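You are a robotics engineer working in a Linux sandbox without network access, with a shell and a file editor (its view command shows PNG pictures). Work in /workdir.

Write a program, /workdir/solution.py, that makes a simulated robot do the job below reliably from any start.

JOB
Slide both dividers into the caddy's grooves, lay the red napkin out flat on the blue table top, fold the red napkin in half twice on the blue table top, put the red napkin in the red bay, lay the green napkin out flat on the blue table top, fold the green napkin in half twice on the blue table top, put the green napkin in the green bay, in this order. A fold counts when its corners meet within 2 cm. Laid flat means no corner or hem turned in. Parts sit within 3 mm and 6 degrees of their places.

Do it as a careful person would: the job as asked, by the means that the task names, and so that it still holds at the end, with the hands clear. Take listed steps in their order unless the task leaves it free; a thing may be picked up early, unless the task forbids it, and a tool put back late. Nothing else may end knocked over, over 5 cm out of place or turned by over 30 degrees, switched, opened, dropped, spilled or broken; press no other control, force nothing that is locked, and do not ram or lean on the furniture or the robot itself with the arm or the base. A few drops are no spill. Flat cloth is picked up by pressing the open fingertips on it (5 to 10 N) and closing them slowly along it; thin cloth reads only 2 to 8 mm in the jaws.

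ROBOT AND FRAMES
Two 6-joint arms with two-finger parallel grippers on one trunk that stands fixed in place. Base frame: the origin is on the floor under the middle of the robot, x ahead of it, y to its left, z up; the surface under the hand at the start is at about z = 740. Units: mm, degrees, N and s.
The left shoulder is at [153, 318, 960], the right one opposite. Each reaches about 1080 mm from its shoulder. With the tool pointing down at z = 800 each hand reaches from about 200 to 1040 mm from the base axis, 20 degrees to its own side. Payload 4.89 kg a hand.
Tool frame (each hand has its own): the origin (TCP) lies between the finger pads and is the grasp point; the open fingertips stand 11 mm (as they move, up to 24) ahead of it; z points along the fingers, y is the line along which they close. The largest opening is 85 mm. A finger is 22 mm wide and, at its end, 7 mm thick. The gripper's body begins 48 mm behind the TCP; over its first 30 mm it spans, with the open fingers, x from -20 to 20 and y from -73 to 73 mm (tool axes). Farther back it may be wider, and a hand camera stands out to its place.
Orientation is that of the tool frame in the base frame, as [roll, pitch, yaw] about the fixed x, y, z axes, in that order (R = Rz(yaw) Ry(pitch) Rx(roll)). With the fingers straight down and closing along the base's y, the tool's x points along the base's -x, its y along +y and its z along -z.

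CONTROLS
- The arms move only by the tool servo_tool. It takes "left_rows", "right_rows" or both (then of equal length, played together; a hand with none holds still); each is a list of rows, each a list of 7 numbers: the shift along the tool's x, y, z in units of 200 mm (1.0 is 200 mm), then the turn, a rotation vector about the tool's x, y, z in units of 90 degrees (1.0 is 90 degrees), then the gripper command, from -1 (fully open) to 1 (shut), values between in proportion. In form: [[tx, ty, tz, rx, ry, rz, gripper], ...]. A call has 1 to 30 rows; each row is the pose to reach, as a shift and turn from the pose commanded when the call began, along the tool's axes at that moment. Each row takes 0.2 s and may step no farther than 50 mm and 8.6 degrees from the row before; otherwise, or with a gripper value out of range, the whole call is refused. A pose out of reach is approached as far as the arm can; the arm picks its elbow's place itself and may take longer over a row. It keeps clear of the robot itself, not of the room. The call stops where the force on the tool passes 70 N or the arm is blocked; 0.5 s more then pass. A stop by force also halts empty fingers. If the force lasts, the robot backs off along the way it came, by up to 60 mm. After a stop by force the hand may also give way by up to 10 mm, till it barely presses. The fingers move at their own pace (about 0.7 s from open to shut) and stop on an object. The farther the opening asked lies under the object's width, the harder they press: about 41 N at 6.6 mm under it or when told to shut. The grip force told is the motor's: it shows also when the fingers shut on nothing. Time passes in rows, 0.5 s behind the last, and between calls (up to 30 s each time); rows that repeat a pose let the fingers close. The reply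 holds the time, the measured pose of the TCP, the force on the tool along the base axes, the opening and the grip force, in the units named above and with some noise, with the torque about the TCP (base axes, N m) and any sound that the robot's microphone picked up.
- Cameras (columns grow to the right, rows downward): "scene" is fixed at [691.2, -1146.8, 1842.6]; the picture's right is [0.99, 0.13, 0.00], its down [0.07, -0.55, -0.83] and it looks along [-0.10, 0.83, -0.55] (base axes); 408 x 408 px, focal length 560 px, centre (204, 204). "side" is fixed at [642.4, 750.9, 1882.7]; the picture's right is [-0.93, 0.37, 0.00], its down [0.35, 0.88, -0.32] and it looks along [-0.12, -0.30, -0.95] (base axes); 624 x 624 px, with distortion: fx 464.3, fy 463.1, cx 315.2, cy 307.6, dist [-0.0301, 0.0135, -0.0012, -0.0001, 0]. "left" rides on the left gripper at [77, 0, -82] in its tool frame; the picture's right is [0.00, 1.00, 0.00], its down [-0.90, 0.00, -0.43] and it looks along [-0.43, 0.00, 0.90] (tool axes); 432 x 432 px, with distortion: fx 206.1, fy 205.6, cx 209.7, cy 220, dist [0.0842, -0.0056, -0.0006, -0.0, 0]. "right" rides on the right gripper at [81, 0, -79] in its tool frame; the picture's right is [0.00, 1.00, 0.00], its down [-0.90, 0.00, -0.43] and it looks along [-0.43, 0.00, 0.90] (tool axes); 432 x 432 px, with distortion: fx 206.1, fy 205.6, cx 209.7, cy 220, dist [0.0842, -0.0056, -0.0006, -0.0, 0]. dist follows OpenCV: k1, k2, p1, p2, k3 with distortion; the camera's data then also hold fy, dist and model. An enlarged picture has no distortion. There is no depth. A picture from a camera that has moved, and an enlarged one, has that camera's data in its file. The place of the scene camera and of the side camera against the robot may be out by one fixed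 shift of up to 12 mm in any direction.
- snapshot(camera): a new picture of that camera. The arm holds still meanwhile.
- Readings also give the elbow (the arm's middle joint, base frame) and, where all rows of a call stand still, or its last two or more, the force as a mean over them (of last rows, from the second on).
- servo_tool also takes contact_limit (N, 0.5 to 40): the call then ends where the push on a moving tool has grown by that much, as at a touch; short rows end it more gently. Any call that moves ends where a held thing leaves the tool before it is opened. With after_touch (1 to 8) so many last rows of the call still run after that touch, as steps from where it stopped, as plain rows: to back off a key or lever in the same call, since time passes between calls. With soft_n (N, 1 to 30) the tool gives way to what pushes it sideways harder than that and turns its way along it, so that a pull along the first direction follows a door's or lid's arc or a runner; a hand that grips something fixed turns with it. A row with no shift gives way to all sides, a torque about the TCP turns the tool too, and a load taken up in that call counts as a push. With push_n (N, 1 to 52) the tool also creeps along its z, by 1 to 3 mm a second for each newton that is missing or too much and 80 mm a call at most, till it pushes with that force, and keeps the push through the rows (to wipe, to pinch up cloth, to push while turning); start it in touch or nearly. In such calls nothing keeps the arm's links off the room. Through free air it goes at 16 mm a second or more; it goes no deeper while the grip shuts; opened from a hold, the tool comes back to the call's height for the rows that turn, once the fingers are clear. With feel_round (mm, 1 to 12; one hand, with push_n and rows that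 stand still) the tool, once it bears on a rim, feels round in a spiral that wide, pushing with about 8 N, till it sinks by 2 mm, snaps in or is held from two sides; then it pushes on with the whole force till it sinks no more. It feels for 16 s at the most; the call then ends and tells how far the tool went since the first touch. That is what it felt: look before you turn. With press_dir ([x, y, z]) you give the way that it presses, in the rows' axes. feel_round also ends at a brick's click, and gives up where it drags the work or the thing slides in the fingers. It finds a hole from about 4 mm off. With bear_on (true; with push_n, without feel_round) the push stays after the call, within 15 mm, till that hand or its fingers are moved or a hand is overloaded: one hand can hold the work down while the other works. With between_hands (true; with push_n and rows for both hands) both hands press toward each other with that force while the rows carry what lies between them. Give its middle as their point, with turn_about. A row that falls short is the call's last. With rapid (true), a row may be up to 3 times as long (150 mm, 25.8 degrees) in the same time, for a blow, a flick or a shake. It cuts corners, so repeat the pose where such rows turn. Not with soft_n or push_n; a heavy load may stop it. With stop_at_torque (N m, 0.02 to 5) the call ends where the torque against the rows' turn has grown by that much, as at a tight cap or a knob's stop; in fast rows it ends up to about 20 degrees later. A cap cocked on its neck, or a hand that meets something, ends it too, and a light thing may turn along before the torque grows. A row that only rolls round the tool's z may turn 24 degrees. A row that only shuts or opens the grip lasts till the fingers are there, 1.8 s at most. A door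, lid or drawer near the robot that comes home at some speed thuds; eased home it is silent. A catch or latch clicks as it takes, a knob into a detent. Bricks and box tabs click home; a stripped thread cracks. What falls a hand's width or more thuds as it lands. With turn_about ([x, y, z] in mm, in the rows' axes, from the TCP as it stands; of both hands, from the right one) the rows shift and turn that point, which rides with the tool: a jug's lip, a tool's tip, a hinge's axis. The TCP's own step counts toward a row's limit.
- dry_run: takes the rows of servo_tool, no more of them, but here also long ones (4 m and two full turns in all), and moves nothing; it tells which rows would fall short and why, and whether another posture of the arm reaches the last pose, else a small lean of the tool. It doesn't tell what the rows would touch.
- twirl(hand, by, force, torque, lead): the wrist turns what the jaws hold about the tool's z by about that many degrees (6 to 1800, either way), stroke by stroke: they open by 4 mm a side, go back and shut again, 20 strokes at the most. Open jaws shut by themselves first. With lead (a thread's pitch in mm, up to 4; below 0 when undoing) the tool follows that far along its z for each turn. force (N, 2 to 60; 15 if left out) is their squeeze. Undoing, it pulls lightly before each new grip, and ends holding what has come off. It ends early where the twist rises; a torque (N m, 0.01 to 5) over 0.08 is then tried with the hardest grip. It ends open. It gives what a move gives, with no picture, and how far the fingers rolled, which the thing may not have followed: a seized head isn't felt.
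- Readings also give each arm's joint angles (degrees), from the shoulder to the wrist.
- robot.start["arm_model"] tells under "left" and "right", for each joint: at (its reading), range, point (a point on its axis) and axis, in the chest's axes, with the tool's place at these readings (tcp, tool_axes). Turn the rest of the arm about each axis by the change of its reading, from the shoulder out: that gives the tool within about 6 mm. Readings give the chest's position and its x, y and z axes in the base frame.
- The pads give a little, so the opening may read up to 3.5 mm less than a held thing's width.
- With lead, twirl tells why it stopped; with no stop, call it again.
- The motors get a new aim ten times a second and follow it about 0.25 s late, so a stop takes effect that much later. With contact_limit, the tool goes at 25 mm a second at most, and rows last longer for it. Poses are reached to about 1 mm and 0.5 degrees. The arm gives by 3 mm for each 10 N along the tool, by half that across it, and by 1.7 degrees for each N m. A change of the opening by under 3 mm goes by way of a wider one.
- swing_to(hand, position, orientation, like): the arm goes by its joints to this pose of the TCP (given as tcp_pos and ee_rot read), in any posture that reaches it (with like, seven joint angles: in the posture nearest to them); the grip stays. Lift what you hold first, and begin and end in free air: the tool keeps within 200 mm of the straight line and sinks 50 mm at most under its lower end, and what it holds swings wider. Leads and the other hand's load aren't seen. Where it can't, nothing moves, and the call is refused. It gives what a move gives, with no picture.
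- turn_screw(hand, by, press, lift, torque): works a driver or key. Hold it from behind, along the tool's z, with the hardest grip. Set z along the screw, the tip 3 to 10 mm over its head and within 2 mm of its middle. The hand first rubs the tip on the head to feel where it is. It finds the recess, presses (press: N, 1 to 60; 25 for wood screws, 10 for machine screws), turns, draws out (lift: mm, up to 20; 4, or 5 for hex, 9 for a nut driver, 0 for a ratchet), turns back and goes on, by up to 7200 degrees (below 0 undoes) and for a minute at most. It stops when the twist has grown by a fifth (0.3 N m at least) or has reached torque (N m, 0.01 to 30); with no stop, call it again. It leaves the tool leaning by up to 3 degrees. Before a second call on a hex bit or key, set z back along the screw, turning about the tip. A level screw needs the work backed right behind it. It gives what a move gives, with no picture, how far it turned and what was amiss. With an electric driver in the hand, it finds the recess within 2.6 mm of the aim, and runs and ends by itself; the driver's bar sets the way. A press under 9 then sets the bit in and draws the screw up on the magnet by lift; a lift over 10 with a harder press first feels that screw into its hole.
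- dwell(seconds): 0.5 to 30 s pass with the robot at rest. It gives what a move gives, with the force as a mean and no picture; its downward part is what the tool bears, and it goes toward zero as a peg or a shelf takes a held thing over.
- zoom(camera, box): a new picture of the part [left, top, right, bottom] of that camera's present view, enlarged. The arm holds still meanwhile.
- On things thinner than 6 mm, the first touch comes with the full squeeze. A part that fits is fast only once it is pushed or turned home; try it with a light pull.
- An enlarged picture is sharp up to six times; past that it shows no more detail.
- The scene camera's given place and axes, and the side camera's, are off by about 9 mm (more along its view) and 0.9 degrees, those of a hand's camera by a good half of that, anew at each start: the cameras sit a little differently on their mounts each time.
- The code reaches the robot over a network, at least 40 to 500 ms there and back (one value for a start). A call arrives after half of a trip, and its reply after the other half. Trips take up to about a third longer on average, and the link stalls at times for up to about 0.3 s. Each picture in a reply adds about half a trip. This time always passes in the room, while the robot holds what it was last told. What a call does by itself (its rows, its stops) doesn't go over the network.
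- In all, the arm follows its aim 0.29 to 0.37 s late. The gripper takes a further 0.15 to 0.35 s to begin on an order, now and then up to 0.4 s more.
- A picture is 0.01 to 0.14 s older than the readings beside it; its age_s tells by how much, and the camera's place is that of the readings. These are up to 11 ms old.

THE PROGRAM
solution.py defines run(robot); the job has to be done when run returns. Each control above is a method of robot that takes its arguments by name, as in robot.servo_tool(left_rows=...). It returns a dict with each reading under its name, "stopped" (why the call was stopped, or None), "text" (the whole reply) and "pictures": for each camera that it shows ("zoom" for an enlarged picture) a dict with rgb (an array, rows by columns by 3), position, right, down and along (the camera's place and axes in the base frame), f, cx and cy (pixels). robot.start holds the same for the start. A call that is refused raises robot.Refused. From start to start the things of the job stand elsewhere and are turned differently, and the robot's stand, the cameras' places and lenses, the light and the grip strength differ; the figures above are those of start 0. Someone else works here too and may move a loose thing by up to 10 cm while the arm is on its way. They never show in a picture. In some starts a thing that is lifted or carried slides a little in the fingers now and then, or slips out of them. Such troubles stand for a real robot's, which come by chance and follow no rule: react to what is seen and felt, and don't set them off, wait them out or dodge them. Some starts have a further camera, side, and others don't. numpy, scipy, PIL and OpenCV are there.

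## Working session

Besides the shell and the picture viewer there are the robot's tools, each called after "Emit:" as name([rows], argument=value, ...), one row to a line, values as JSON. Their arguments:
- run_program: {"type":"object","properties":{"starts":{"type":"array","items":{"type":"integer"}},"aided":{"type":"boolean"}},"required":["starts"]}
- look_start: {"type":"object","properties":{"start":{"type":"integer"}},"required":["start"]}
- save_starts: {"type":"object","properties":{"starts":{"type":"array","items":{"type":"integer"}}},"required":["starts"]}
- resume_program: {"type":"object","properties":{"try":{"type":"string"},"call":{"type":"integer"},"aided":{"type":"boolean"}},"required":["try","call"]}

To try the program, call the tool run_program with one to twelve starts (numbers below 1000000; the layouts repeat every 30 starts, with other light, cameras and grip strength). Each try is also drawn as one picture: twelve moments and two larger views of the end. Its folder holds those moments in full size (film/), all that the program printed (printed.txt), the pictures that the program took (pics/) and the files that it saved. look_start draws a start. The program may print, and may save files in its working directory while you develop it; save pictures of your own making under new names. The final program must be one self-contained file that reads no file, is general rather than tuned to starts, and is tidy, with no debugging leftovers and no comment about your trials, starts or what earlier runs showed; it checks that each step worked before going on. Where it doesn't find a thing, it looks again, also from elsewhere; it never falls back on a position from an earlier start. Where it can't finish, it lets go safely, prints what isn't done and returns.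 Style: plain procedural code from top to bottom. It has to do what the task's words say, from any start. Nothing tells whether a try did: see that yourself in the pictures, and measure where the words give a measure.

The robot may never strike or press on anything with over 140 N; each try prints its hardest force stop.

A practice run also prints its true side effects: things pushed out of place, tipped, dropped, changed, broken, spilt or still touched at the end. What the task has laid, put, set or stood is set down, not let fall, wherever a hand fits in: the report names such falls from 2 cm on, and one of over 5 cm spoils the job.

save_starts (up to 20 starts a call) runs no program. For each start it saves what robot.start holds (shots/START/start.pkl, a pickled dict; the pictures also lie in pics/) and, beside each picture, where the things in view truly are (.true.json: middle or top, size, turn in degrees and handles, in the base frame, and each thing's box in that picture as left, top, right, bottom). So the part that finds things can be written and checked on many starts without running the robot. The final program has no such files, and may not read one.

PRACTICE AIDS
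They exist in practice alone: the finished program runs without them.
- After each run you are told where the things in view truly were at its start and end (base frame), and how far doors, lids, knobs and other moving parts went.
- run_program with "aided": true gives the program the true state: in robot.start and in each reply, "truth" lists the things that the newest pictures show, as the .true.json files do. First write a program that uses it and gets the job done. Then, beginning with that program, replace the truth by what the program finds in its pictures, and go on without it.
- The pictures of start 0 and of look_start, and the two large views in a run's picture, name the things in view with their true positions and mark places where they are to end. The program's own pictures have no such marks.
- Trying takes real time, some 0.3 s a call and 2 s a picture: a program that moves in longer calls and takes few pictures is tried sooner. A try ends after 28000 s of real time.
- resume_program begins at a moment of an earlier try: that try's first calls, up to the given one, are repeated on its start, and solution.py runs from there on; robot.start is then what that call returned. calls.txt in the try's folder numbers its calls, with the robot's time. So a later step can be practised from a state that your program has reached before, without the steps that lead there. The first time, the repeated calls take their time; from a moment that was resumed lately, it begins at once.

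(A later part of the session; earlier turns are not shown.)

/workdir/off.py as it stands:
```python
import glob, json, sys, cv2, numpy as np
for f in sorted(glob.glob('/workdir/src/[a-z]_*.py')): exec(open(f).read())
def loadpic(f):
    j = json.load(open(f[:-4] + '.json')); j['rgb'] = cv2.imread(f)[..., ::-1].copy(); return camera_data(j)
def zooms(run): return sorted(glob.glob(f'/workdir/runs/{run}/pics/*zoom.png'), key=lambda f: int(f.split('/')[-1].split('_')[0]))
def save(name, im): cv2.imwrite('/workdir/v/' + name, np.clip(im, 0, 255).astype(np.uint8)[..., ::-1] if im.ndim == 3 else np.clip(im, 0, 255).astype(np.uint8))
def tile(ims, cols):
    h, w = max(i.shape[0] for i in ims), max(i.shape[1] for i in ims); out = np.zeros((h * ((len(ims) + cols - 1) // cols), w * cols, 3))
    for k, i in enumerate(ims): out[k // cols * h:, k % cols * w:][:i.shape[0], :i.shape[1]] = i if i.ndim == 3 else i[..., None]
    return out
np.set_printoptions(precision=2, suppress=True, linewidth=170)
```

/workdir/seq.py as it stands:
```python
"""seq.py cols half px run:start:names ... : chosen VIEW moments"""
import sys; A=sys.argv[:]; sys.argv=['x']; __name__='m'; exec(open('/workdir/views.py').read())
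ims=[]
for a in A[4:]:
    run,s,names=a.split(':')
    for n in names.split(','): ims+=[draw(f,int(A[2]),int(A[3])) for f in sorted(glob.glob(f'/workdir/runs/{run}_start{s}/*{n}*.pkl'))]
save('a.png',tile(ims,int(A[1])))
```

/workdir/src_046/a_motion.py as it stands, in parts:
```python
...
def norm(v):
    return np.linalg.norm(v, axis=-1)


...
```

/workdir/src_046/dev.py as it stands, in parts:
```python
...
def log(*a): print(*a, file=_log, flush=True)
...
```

```bash
cd /workdir && python3 - <<'E'
import re,glob,numpy as np
for run in ('046','047'):
  for d in sorted(glob.glob(f'runs/{run}_start*')):
    L=open(d+'/log.txt').read().split('\n'); row={}; col=None
    for i,l in enumerate(L):
        if l.startswith('VARIANT'): col=re.findall(r"'colour': '(\w)",l)[0]
        m=re.search(r'VIEW \d+_(\w+)',l)
        if m and '[[' in L[i+1]:
            c=np.array(eval(L[i+1].strip())[0])
            if m[1]=='heap': row={'n':l.split('VIEW ')[1][:2]}
            row[m[1]]=c
            if m[1]=='laid' and col=='r' and row['n']=='01' and 'kite' in row:
                exp=c[0]+c[2]-c[1]
                print(d[5:],'kite',row['kite'][3],row['kite'][1],'tri3',row['triangle'][3],'tri1',row['triangle'][1],'laid3 z',c[3,2]-741,'side',np.linalg.norm(c[3,:2]-c[2,:2]).round())
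E
python3 seq.py 4 130 450 047:12:01_,02_,03_ 047:17:03_
```

```text
046_start0 kite [569 439 741] [536 359 741] tri3 [546 372 741] tri1 [631 328 741] laid3 z 10 side 285.0
046_start1 kite [597 398 741] [524 329 741] tri3 [544 368 741] tri1 [638 327 741] laid3 z 11 side 281.0
046_start11 kite [564 429 741] [556 359 741] tri3 [570 372 741] tri1 [629 322 741] laid3 z 0 side 293.0
046_start3 kite [594 396 741] [531 346 741] tri3 [562 369 741] tri1 [638 328 741] laid3 z 12 side 279.0
046_start4 kite [594 406 740] [533 334 741] tri3 [483 380 740] tri1 [613 320 752] laid3 z 7 side 285.0
046_start5 kite [540 419 741] [541 338 740] tri3 [536 357 741] tri1 [628 314 741] laid3 z 10 side 280.0
046_start6 kite [609 407 741] [504 329 741] tri3 [546 374 741] tri1 [629 320 741] laid3 z 10 side 278.0
046_start7 kite [589 418 741] [548 358 748] tri3 [465 368 741] tri1 [637 327 741] laid3 z 1 side 288.0
046_start8 kite [588 399 741] [540 354 746] tri3 [485 364 741] tri1 [634 327 741] laid3 z 6 side 289.0
047_start12 kite [620 412 741] [510 329 741] tri3 [520 362 741] tri1 [626 318 745] laid3 z 17 side 271.0
047_start14 kite [621 404 741] [558 360 741] tri3 [519 362 741] tri1 [628 318 741] laid3 z 18 side 274.0
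047_start16 kite [570 418 741] [520 343 741] tri3 [508 370 741] tri1 [630 325 741] laid3 z 29 side 286.0
047_start17 kite [586 400 741] [546 346 741] tri3 [478 364 741] tri1 [633 327 741] laid3 z 5 side 293.0
047_start19 kite [591 427 741] [562 375 741] tri3 [536 375 740] tri1 [630 317 741] laid3 z 11 side 291.0
047_start20 kite [602 388 741] [557 345 741] tri3 [520 363 741] tri1 [620 317 746] laid3 z 18 side 274.0
047_start21 kite [613 382 741] [557 344 741] tri3 [554 376 741] tri1 [629 326 741] laid3 z 11 side 280.0
```

View /workdir/v/a.png

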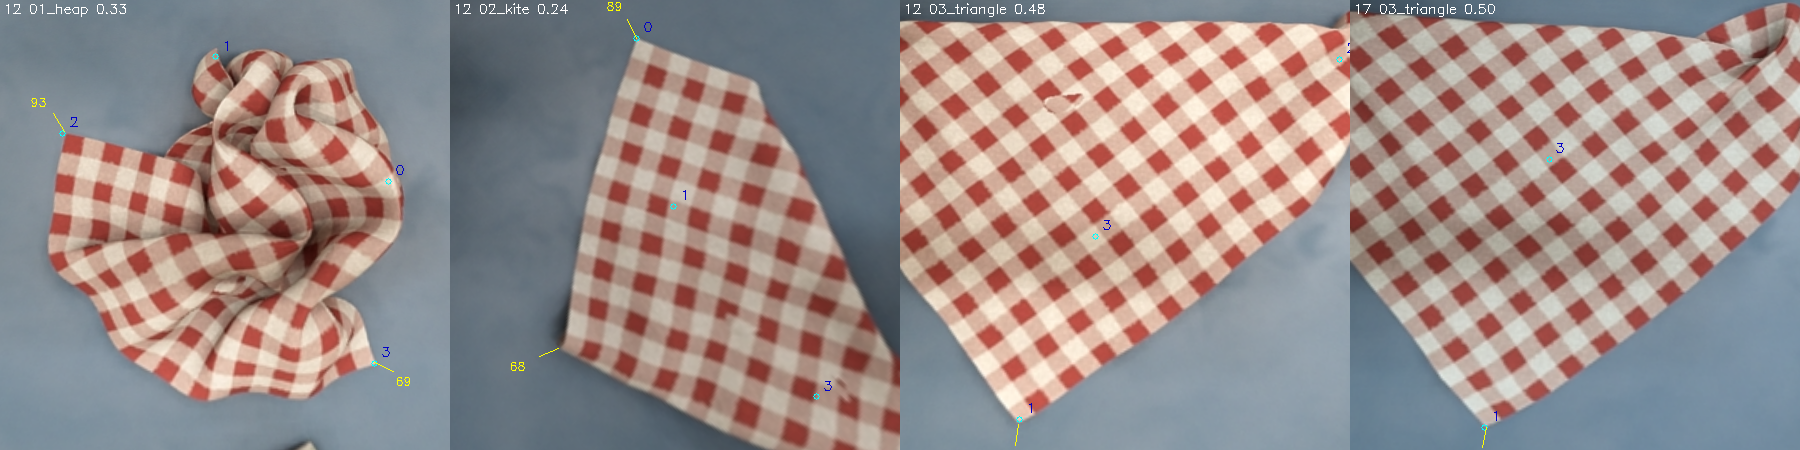

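```bash
cd /workdir && for f in 047_start13 047_start15 047_start18 047_start22 046_start6 046_start10; do echo == $f; grep -n -B3 -A3 -E "left the tool|put down" runs/$f/log.txt | grep -E "carried|STOP|put down" | cut -c1-170 | head -14; done
```

```text
== 047_start13
44-244 [415] carried {'left': ([400.0, 453.0, 1060.0], 1.7), 'right': ([400.0, 247.0, 1060.0], 0.7)}
46:   STOP 246.8 stopped in row 9 (right hand): the held thing left the tool; the commanded pose is now the measured one | 
47-247 [424] carried {'left': ([279.0, 452.0, 1015.0], 1.7), 'right': ([277.0, 246.0, 1016.0], 0.1)}
49:247 [424] put down ['left'] ['left']
166:627 [1687] put down ['right'] []
178:683 [1824] put down ['left'] []
== 047_start15
42-233 [347] carried {'left': ([400.0, 453.0, 1060.0], 1.3), 'right': ([400.0, 247.0, 1060.0], 0.7)}
44:   STOP 238.4 stopped in row 24 (right hand): the held thing left the tool; the commanded pose is now the measured one | 
45-238 [371] carried {'left': ([541.0, 450.0, 810.0], 1.3), 'right': ([542.0, 249.0, 809.0], 0.0)}
47:238 [371] put down ['left'] ['left']
59:300 [677] put down ['left'] []
60:310 [695] put down [] []
69:   STOP 377.4 stopped in row 4 (left hand): the held thing left the tool; the commanded pose is now the measured one | 
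71:   STOP 378.9 stopped in row 4 (left hand): the held thing left the tool; the commanded pose is now the measured one | 
73-389 [915] carried {'left': ([410.0, 240.0, 1130.0], 1.2)}
92-   STOP 450.9 out of reach | right hand out of reach, approached as far as the arm can: row 4 (row 4: the arm would meet the other arm; short by 5.0 mm and 0.0 degrees
93-451 [1141] carried {'left': ([556.0, 314.0, 856.0], 1.4), 'right': ([411.0, 230.0, 861.0], 2.0)}
95:451 [1141] put down ['left', 'right'] ['left', 'right']
96-   STOP 452.9 out of reach | left hand out of reach, approached as far as the arm can: row 1 (row 1: the arm would meet the other arm; short by 14.0 mm and 0.0 degrees
107:502 [1257] put down ['left'] []
== 047_start18
42-240 [371] carried {'left': ([400.0, 453.0, 1060.0], 1.6), 'right': ([400.0, 247.0, 1060.0], 0.5)}
44:240 [371] put down ['left'] ['left']
55:300 [615] put down ['left'] []
56:310 [629] put down [] []
85:456 [1183] put down ['right'] []
== 047_start22
59-302 [455] carried {'left': ([400.0, 453.0, 1060.0], 1.7), 'right': ([400.0, 247.0, 1060.0], 0.8)}
61:   STOP 303.6 stopped in row 5 (right hand): the held thing left the tool; the commanded pose is now the measured one | 
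62-304 [462] carried {'left': ([322.0, 454.0, 1059.0], 1.7), 'right': ([323.0, 247.0, 1060.0], 0.0)}
64:304 [462] put down ['left'] ['left']
75:355 [739] put down ['left'] []
76:364 [753] put down [] []
101:464 [1158] put down ['right'] []
110:528 [1301] put down [] []
== 046_start6
106-   STOP 460.6 out of reach | right hand out of reach, approached as far as the arm can: row 4 (row 4: the arm would meet the other arm; short by 10.0 mm and 0.0 degre
107-461 [800] carried {'left': ([539.0, 315.0, 859.0], 1.6), 'right': ([411.0, 228.0, 856.0], 1.7)}
109:461 [800] put down ['left', 'right'] ['left', 'right']
226:   STOP 851.6 stopped in row 13 (right hand): the held thing left the tool; the commanded pose is now the measured one | stops so far: 3, the hardest at 70 N
227-852 [1662] carried {'left': ([738.0, 468.0, 997.0], 2.2), 'right': ([739.0, 179.0, 998.0], 0.0)}
229:852 [1662] put down ['left'] ['left']
== 046_start10
33-214 [344] carried {'left': ([740.0, 474.0, 1000.0], 2.2), 'right': ([740.0, 186.0, 1000.0], 0.1)}
35:214 [344] put down ['left'] ['left']
61-   STOP 326.6 out of reach | left hand out of reach, approached as far as the arm can: row 5 (row 5: the arm would meet the other arm; short by 25.0 mm and 5.0 degrees
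62-327 [652] carried {'left': ([576.0, 305.0, 862.0], 1.3), 'right': ([409.0, 230.0, 886.0], 1.5)}
64:327 [652] put down ['left', 'right'] ['left', 'right']
65-   STOP 328.2 out of reach | left hand out of reach, approached as far as the arm can: row 4 (row 4: the arm would meet the other arm; short by 16.0 mm and 0.0 degrees
66-   STOP 330.1 out of reach | right hand out of reach, approached as far as the arm can: row 1 (row 1: the arm would meet the other arm; short by 3.0 mm and 5.0 degrees
79:410 [825] put down ['left'] []
80:420 [834] put down [] []
```

```bash
cd /workdir && python3 seq.py 8 200 240 047:13:04_,05_,19_,20_ 047:15:04_,05_,09_,10_ 047:18:04_,05_,06_,07_ 047:22:04_,05_,06_,07_ 047:23:01_,02_,03_,04_ 047:21:15_,16_,17_,18_ 047:19:13_,14_,15_,16_ 047:12:15_,16_,17_,18_
```

```text
(no output)
```

View /workdir/v/a.png

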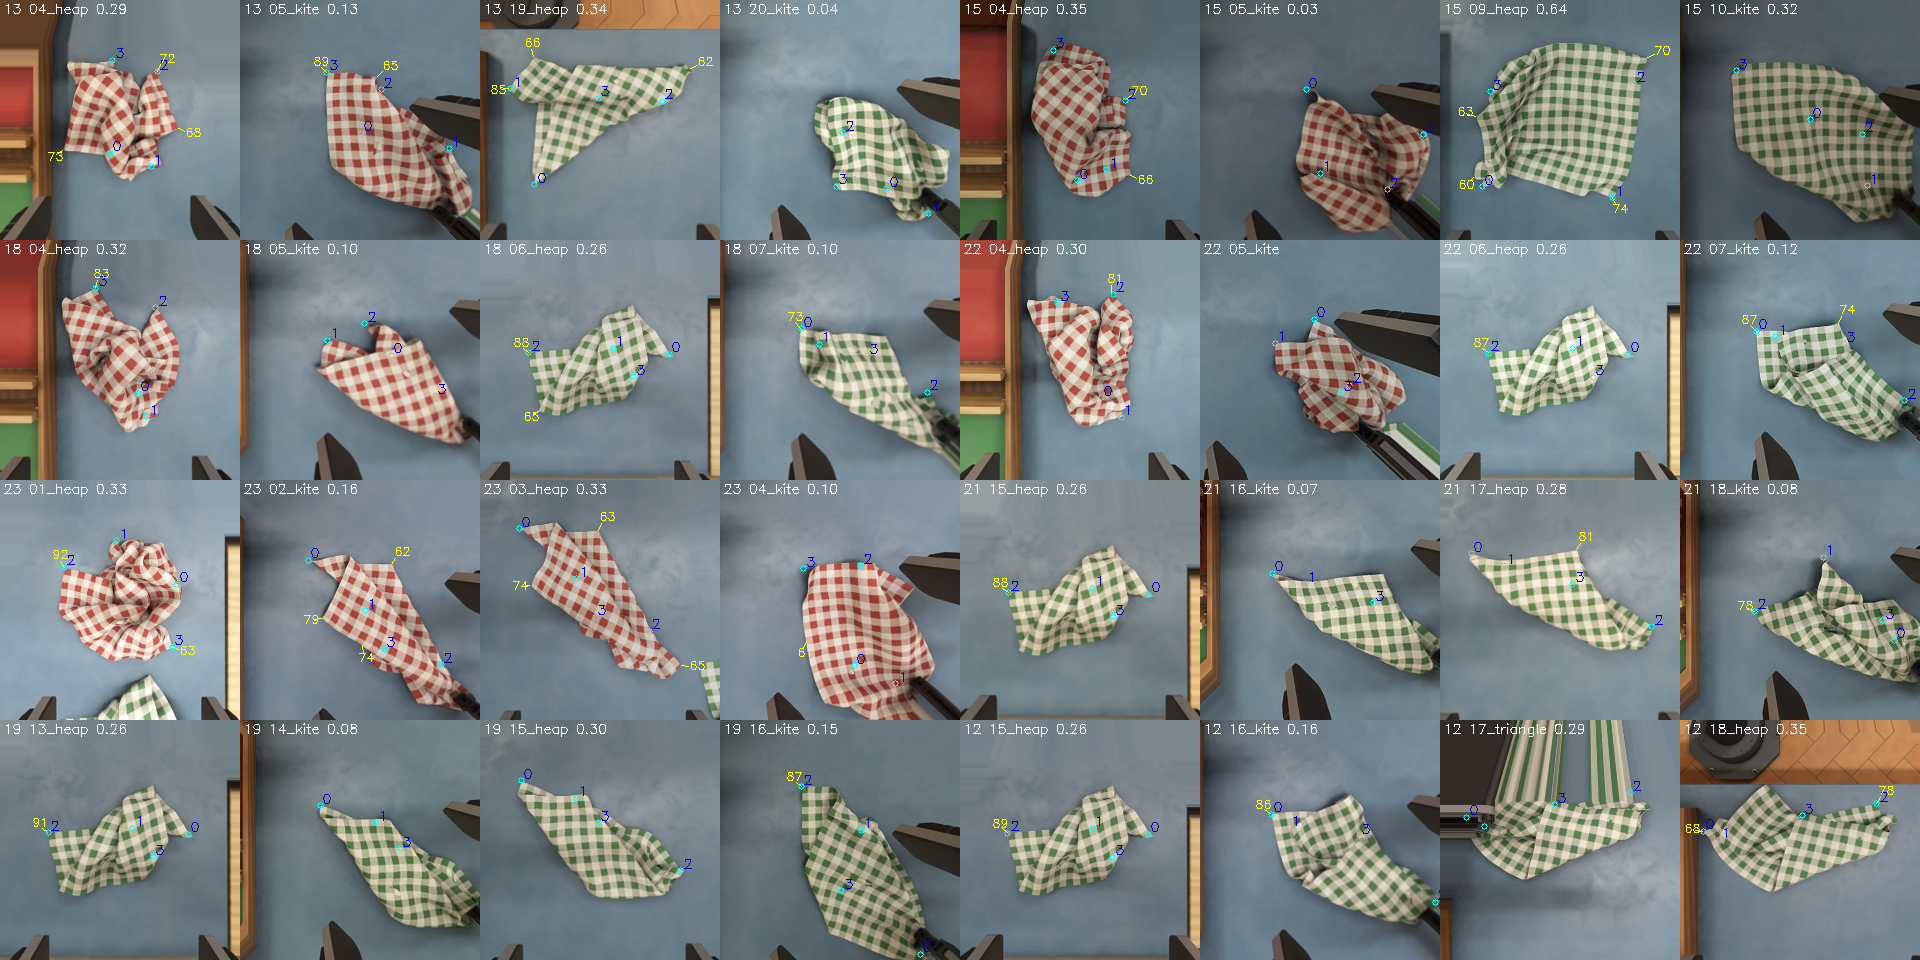

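```bash
cd /workdir && python3 views.py 047 packet,bay 7 115 260
```

```text
(no output)
```

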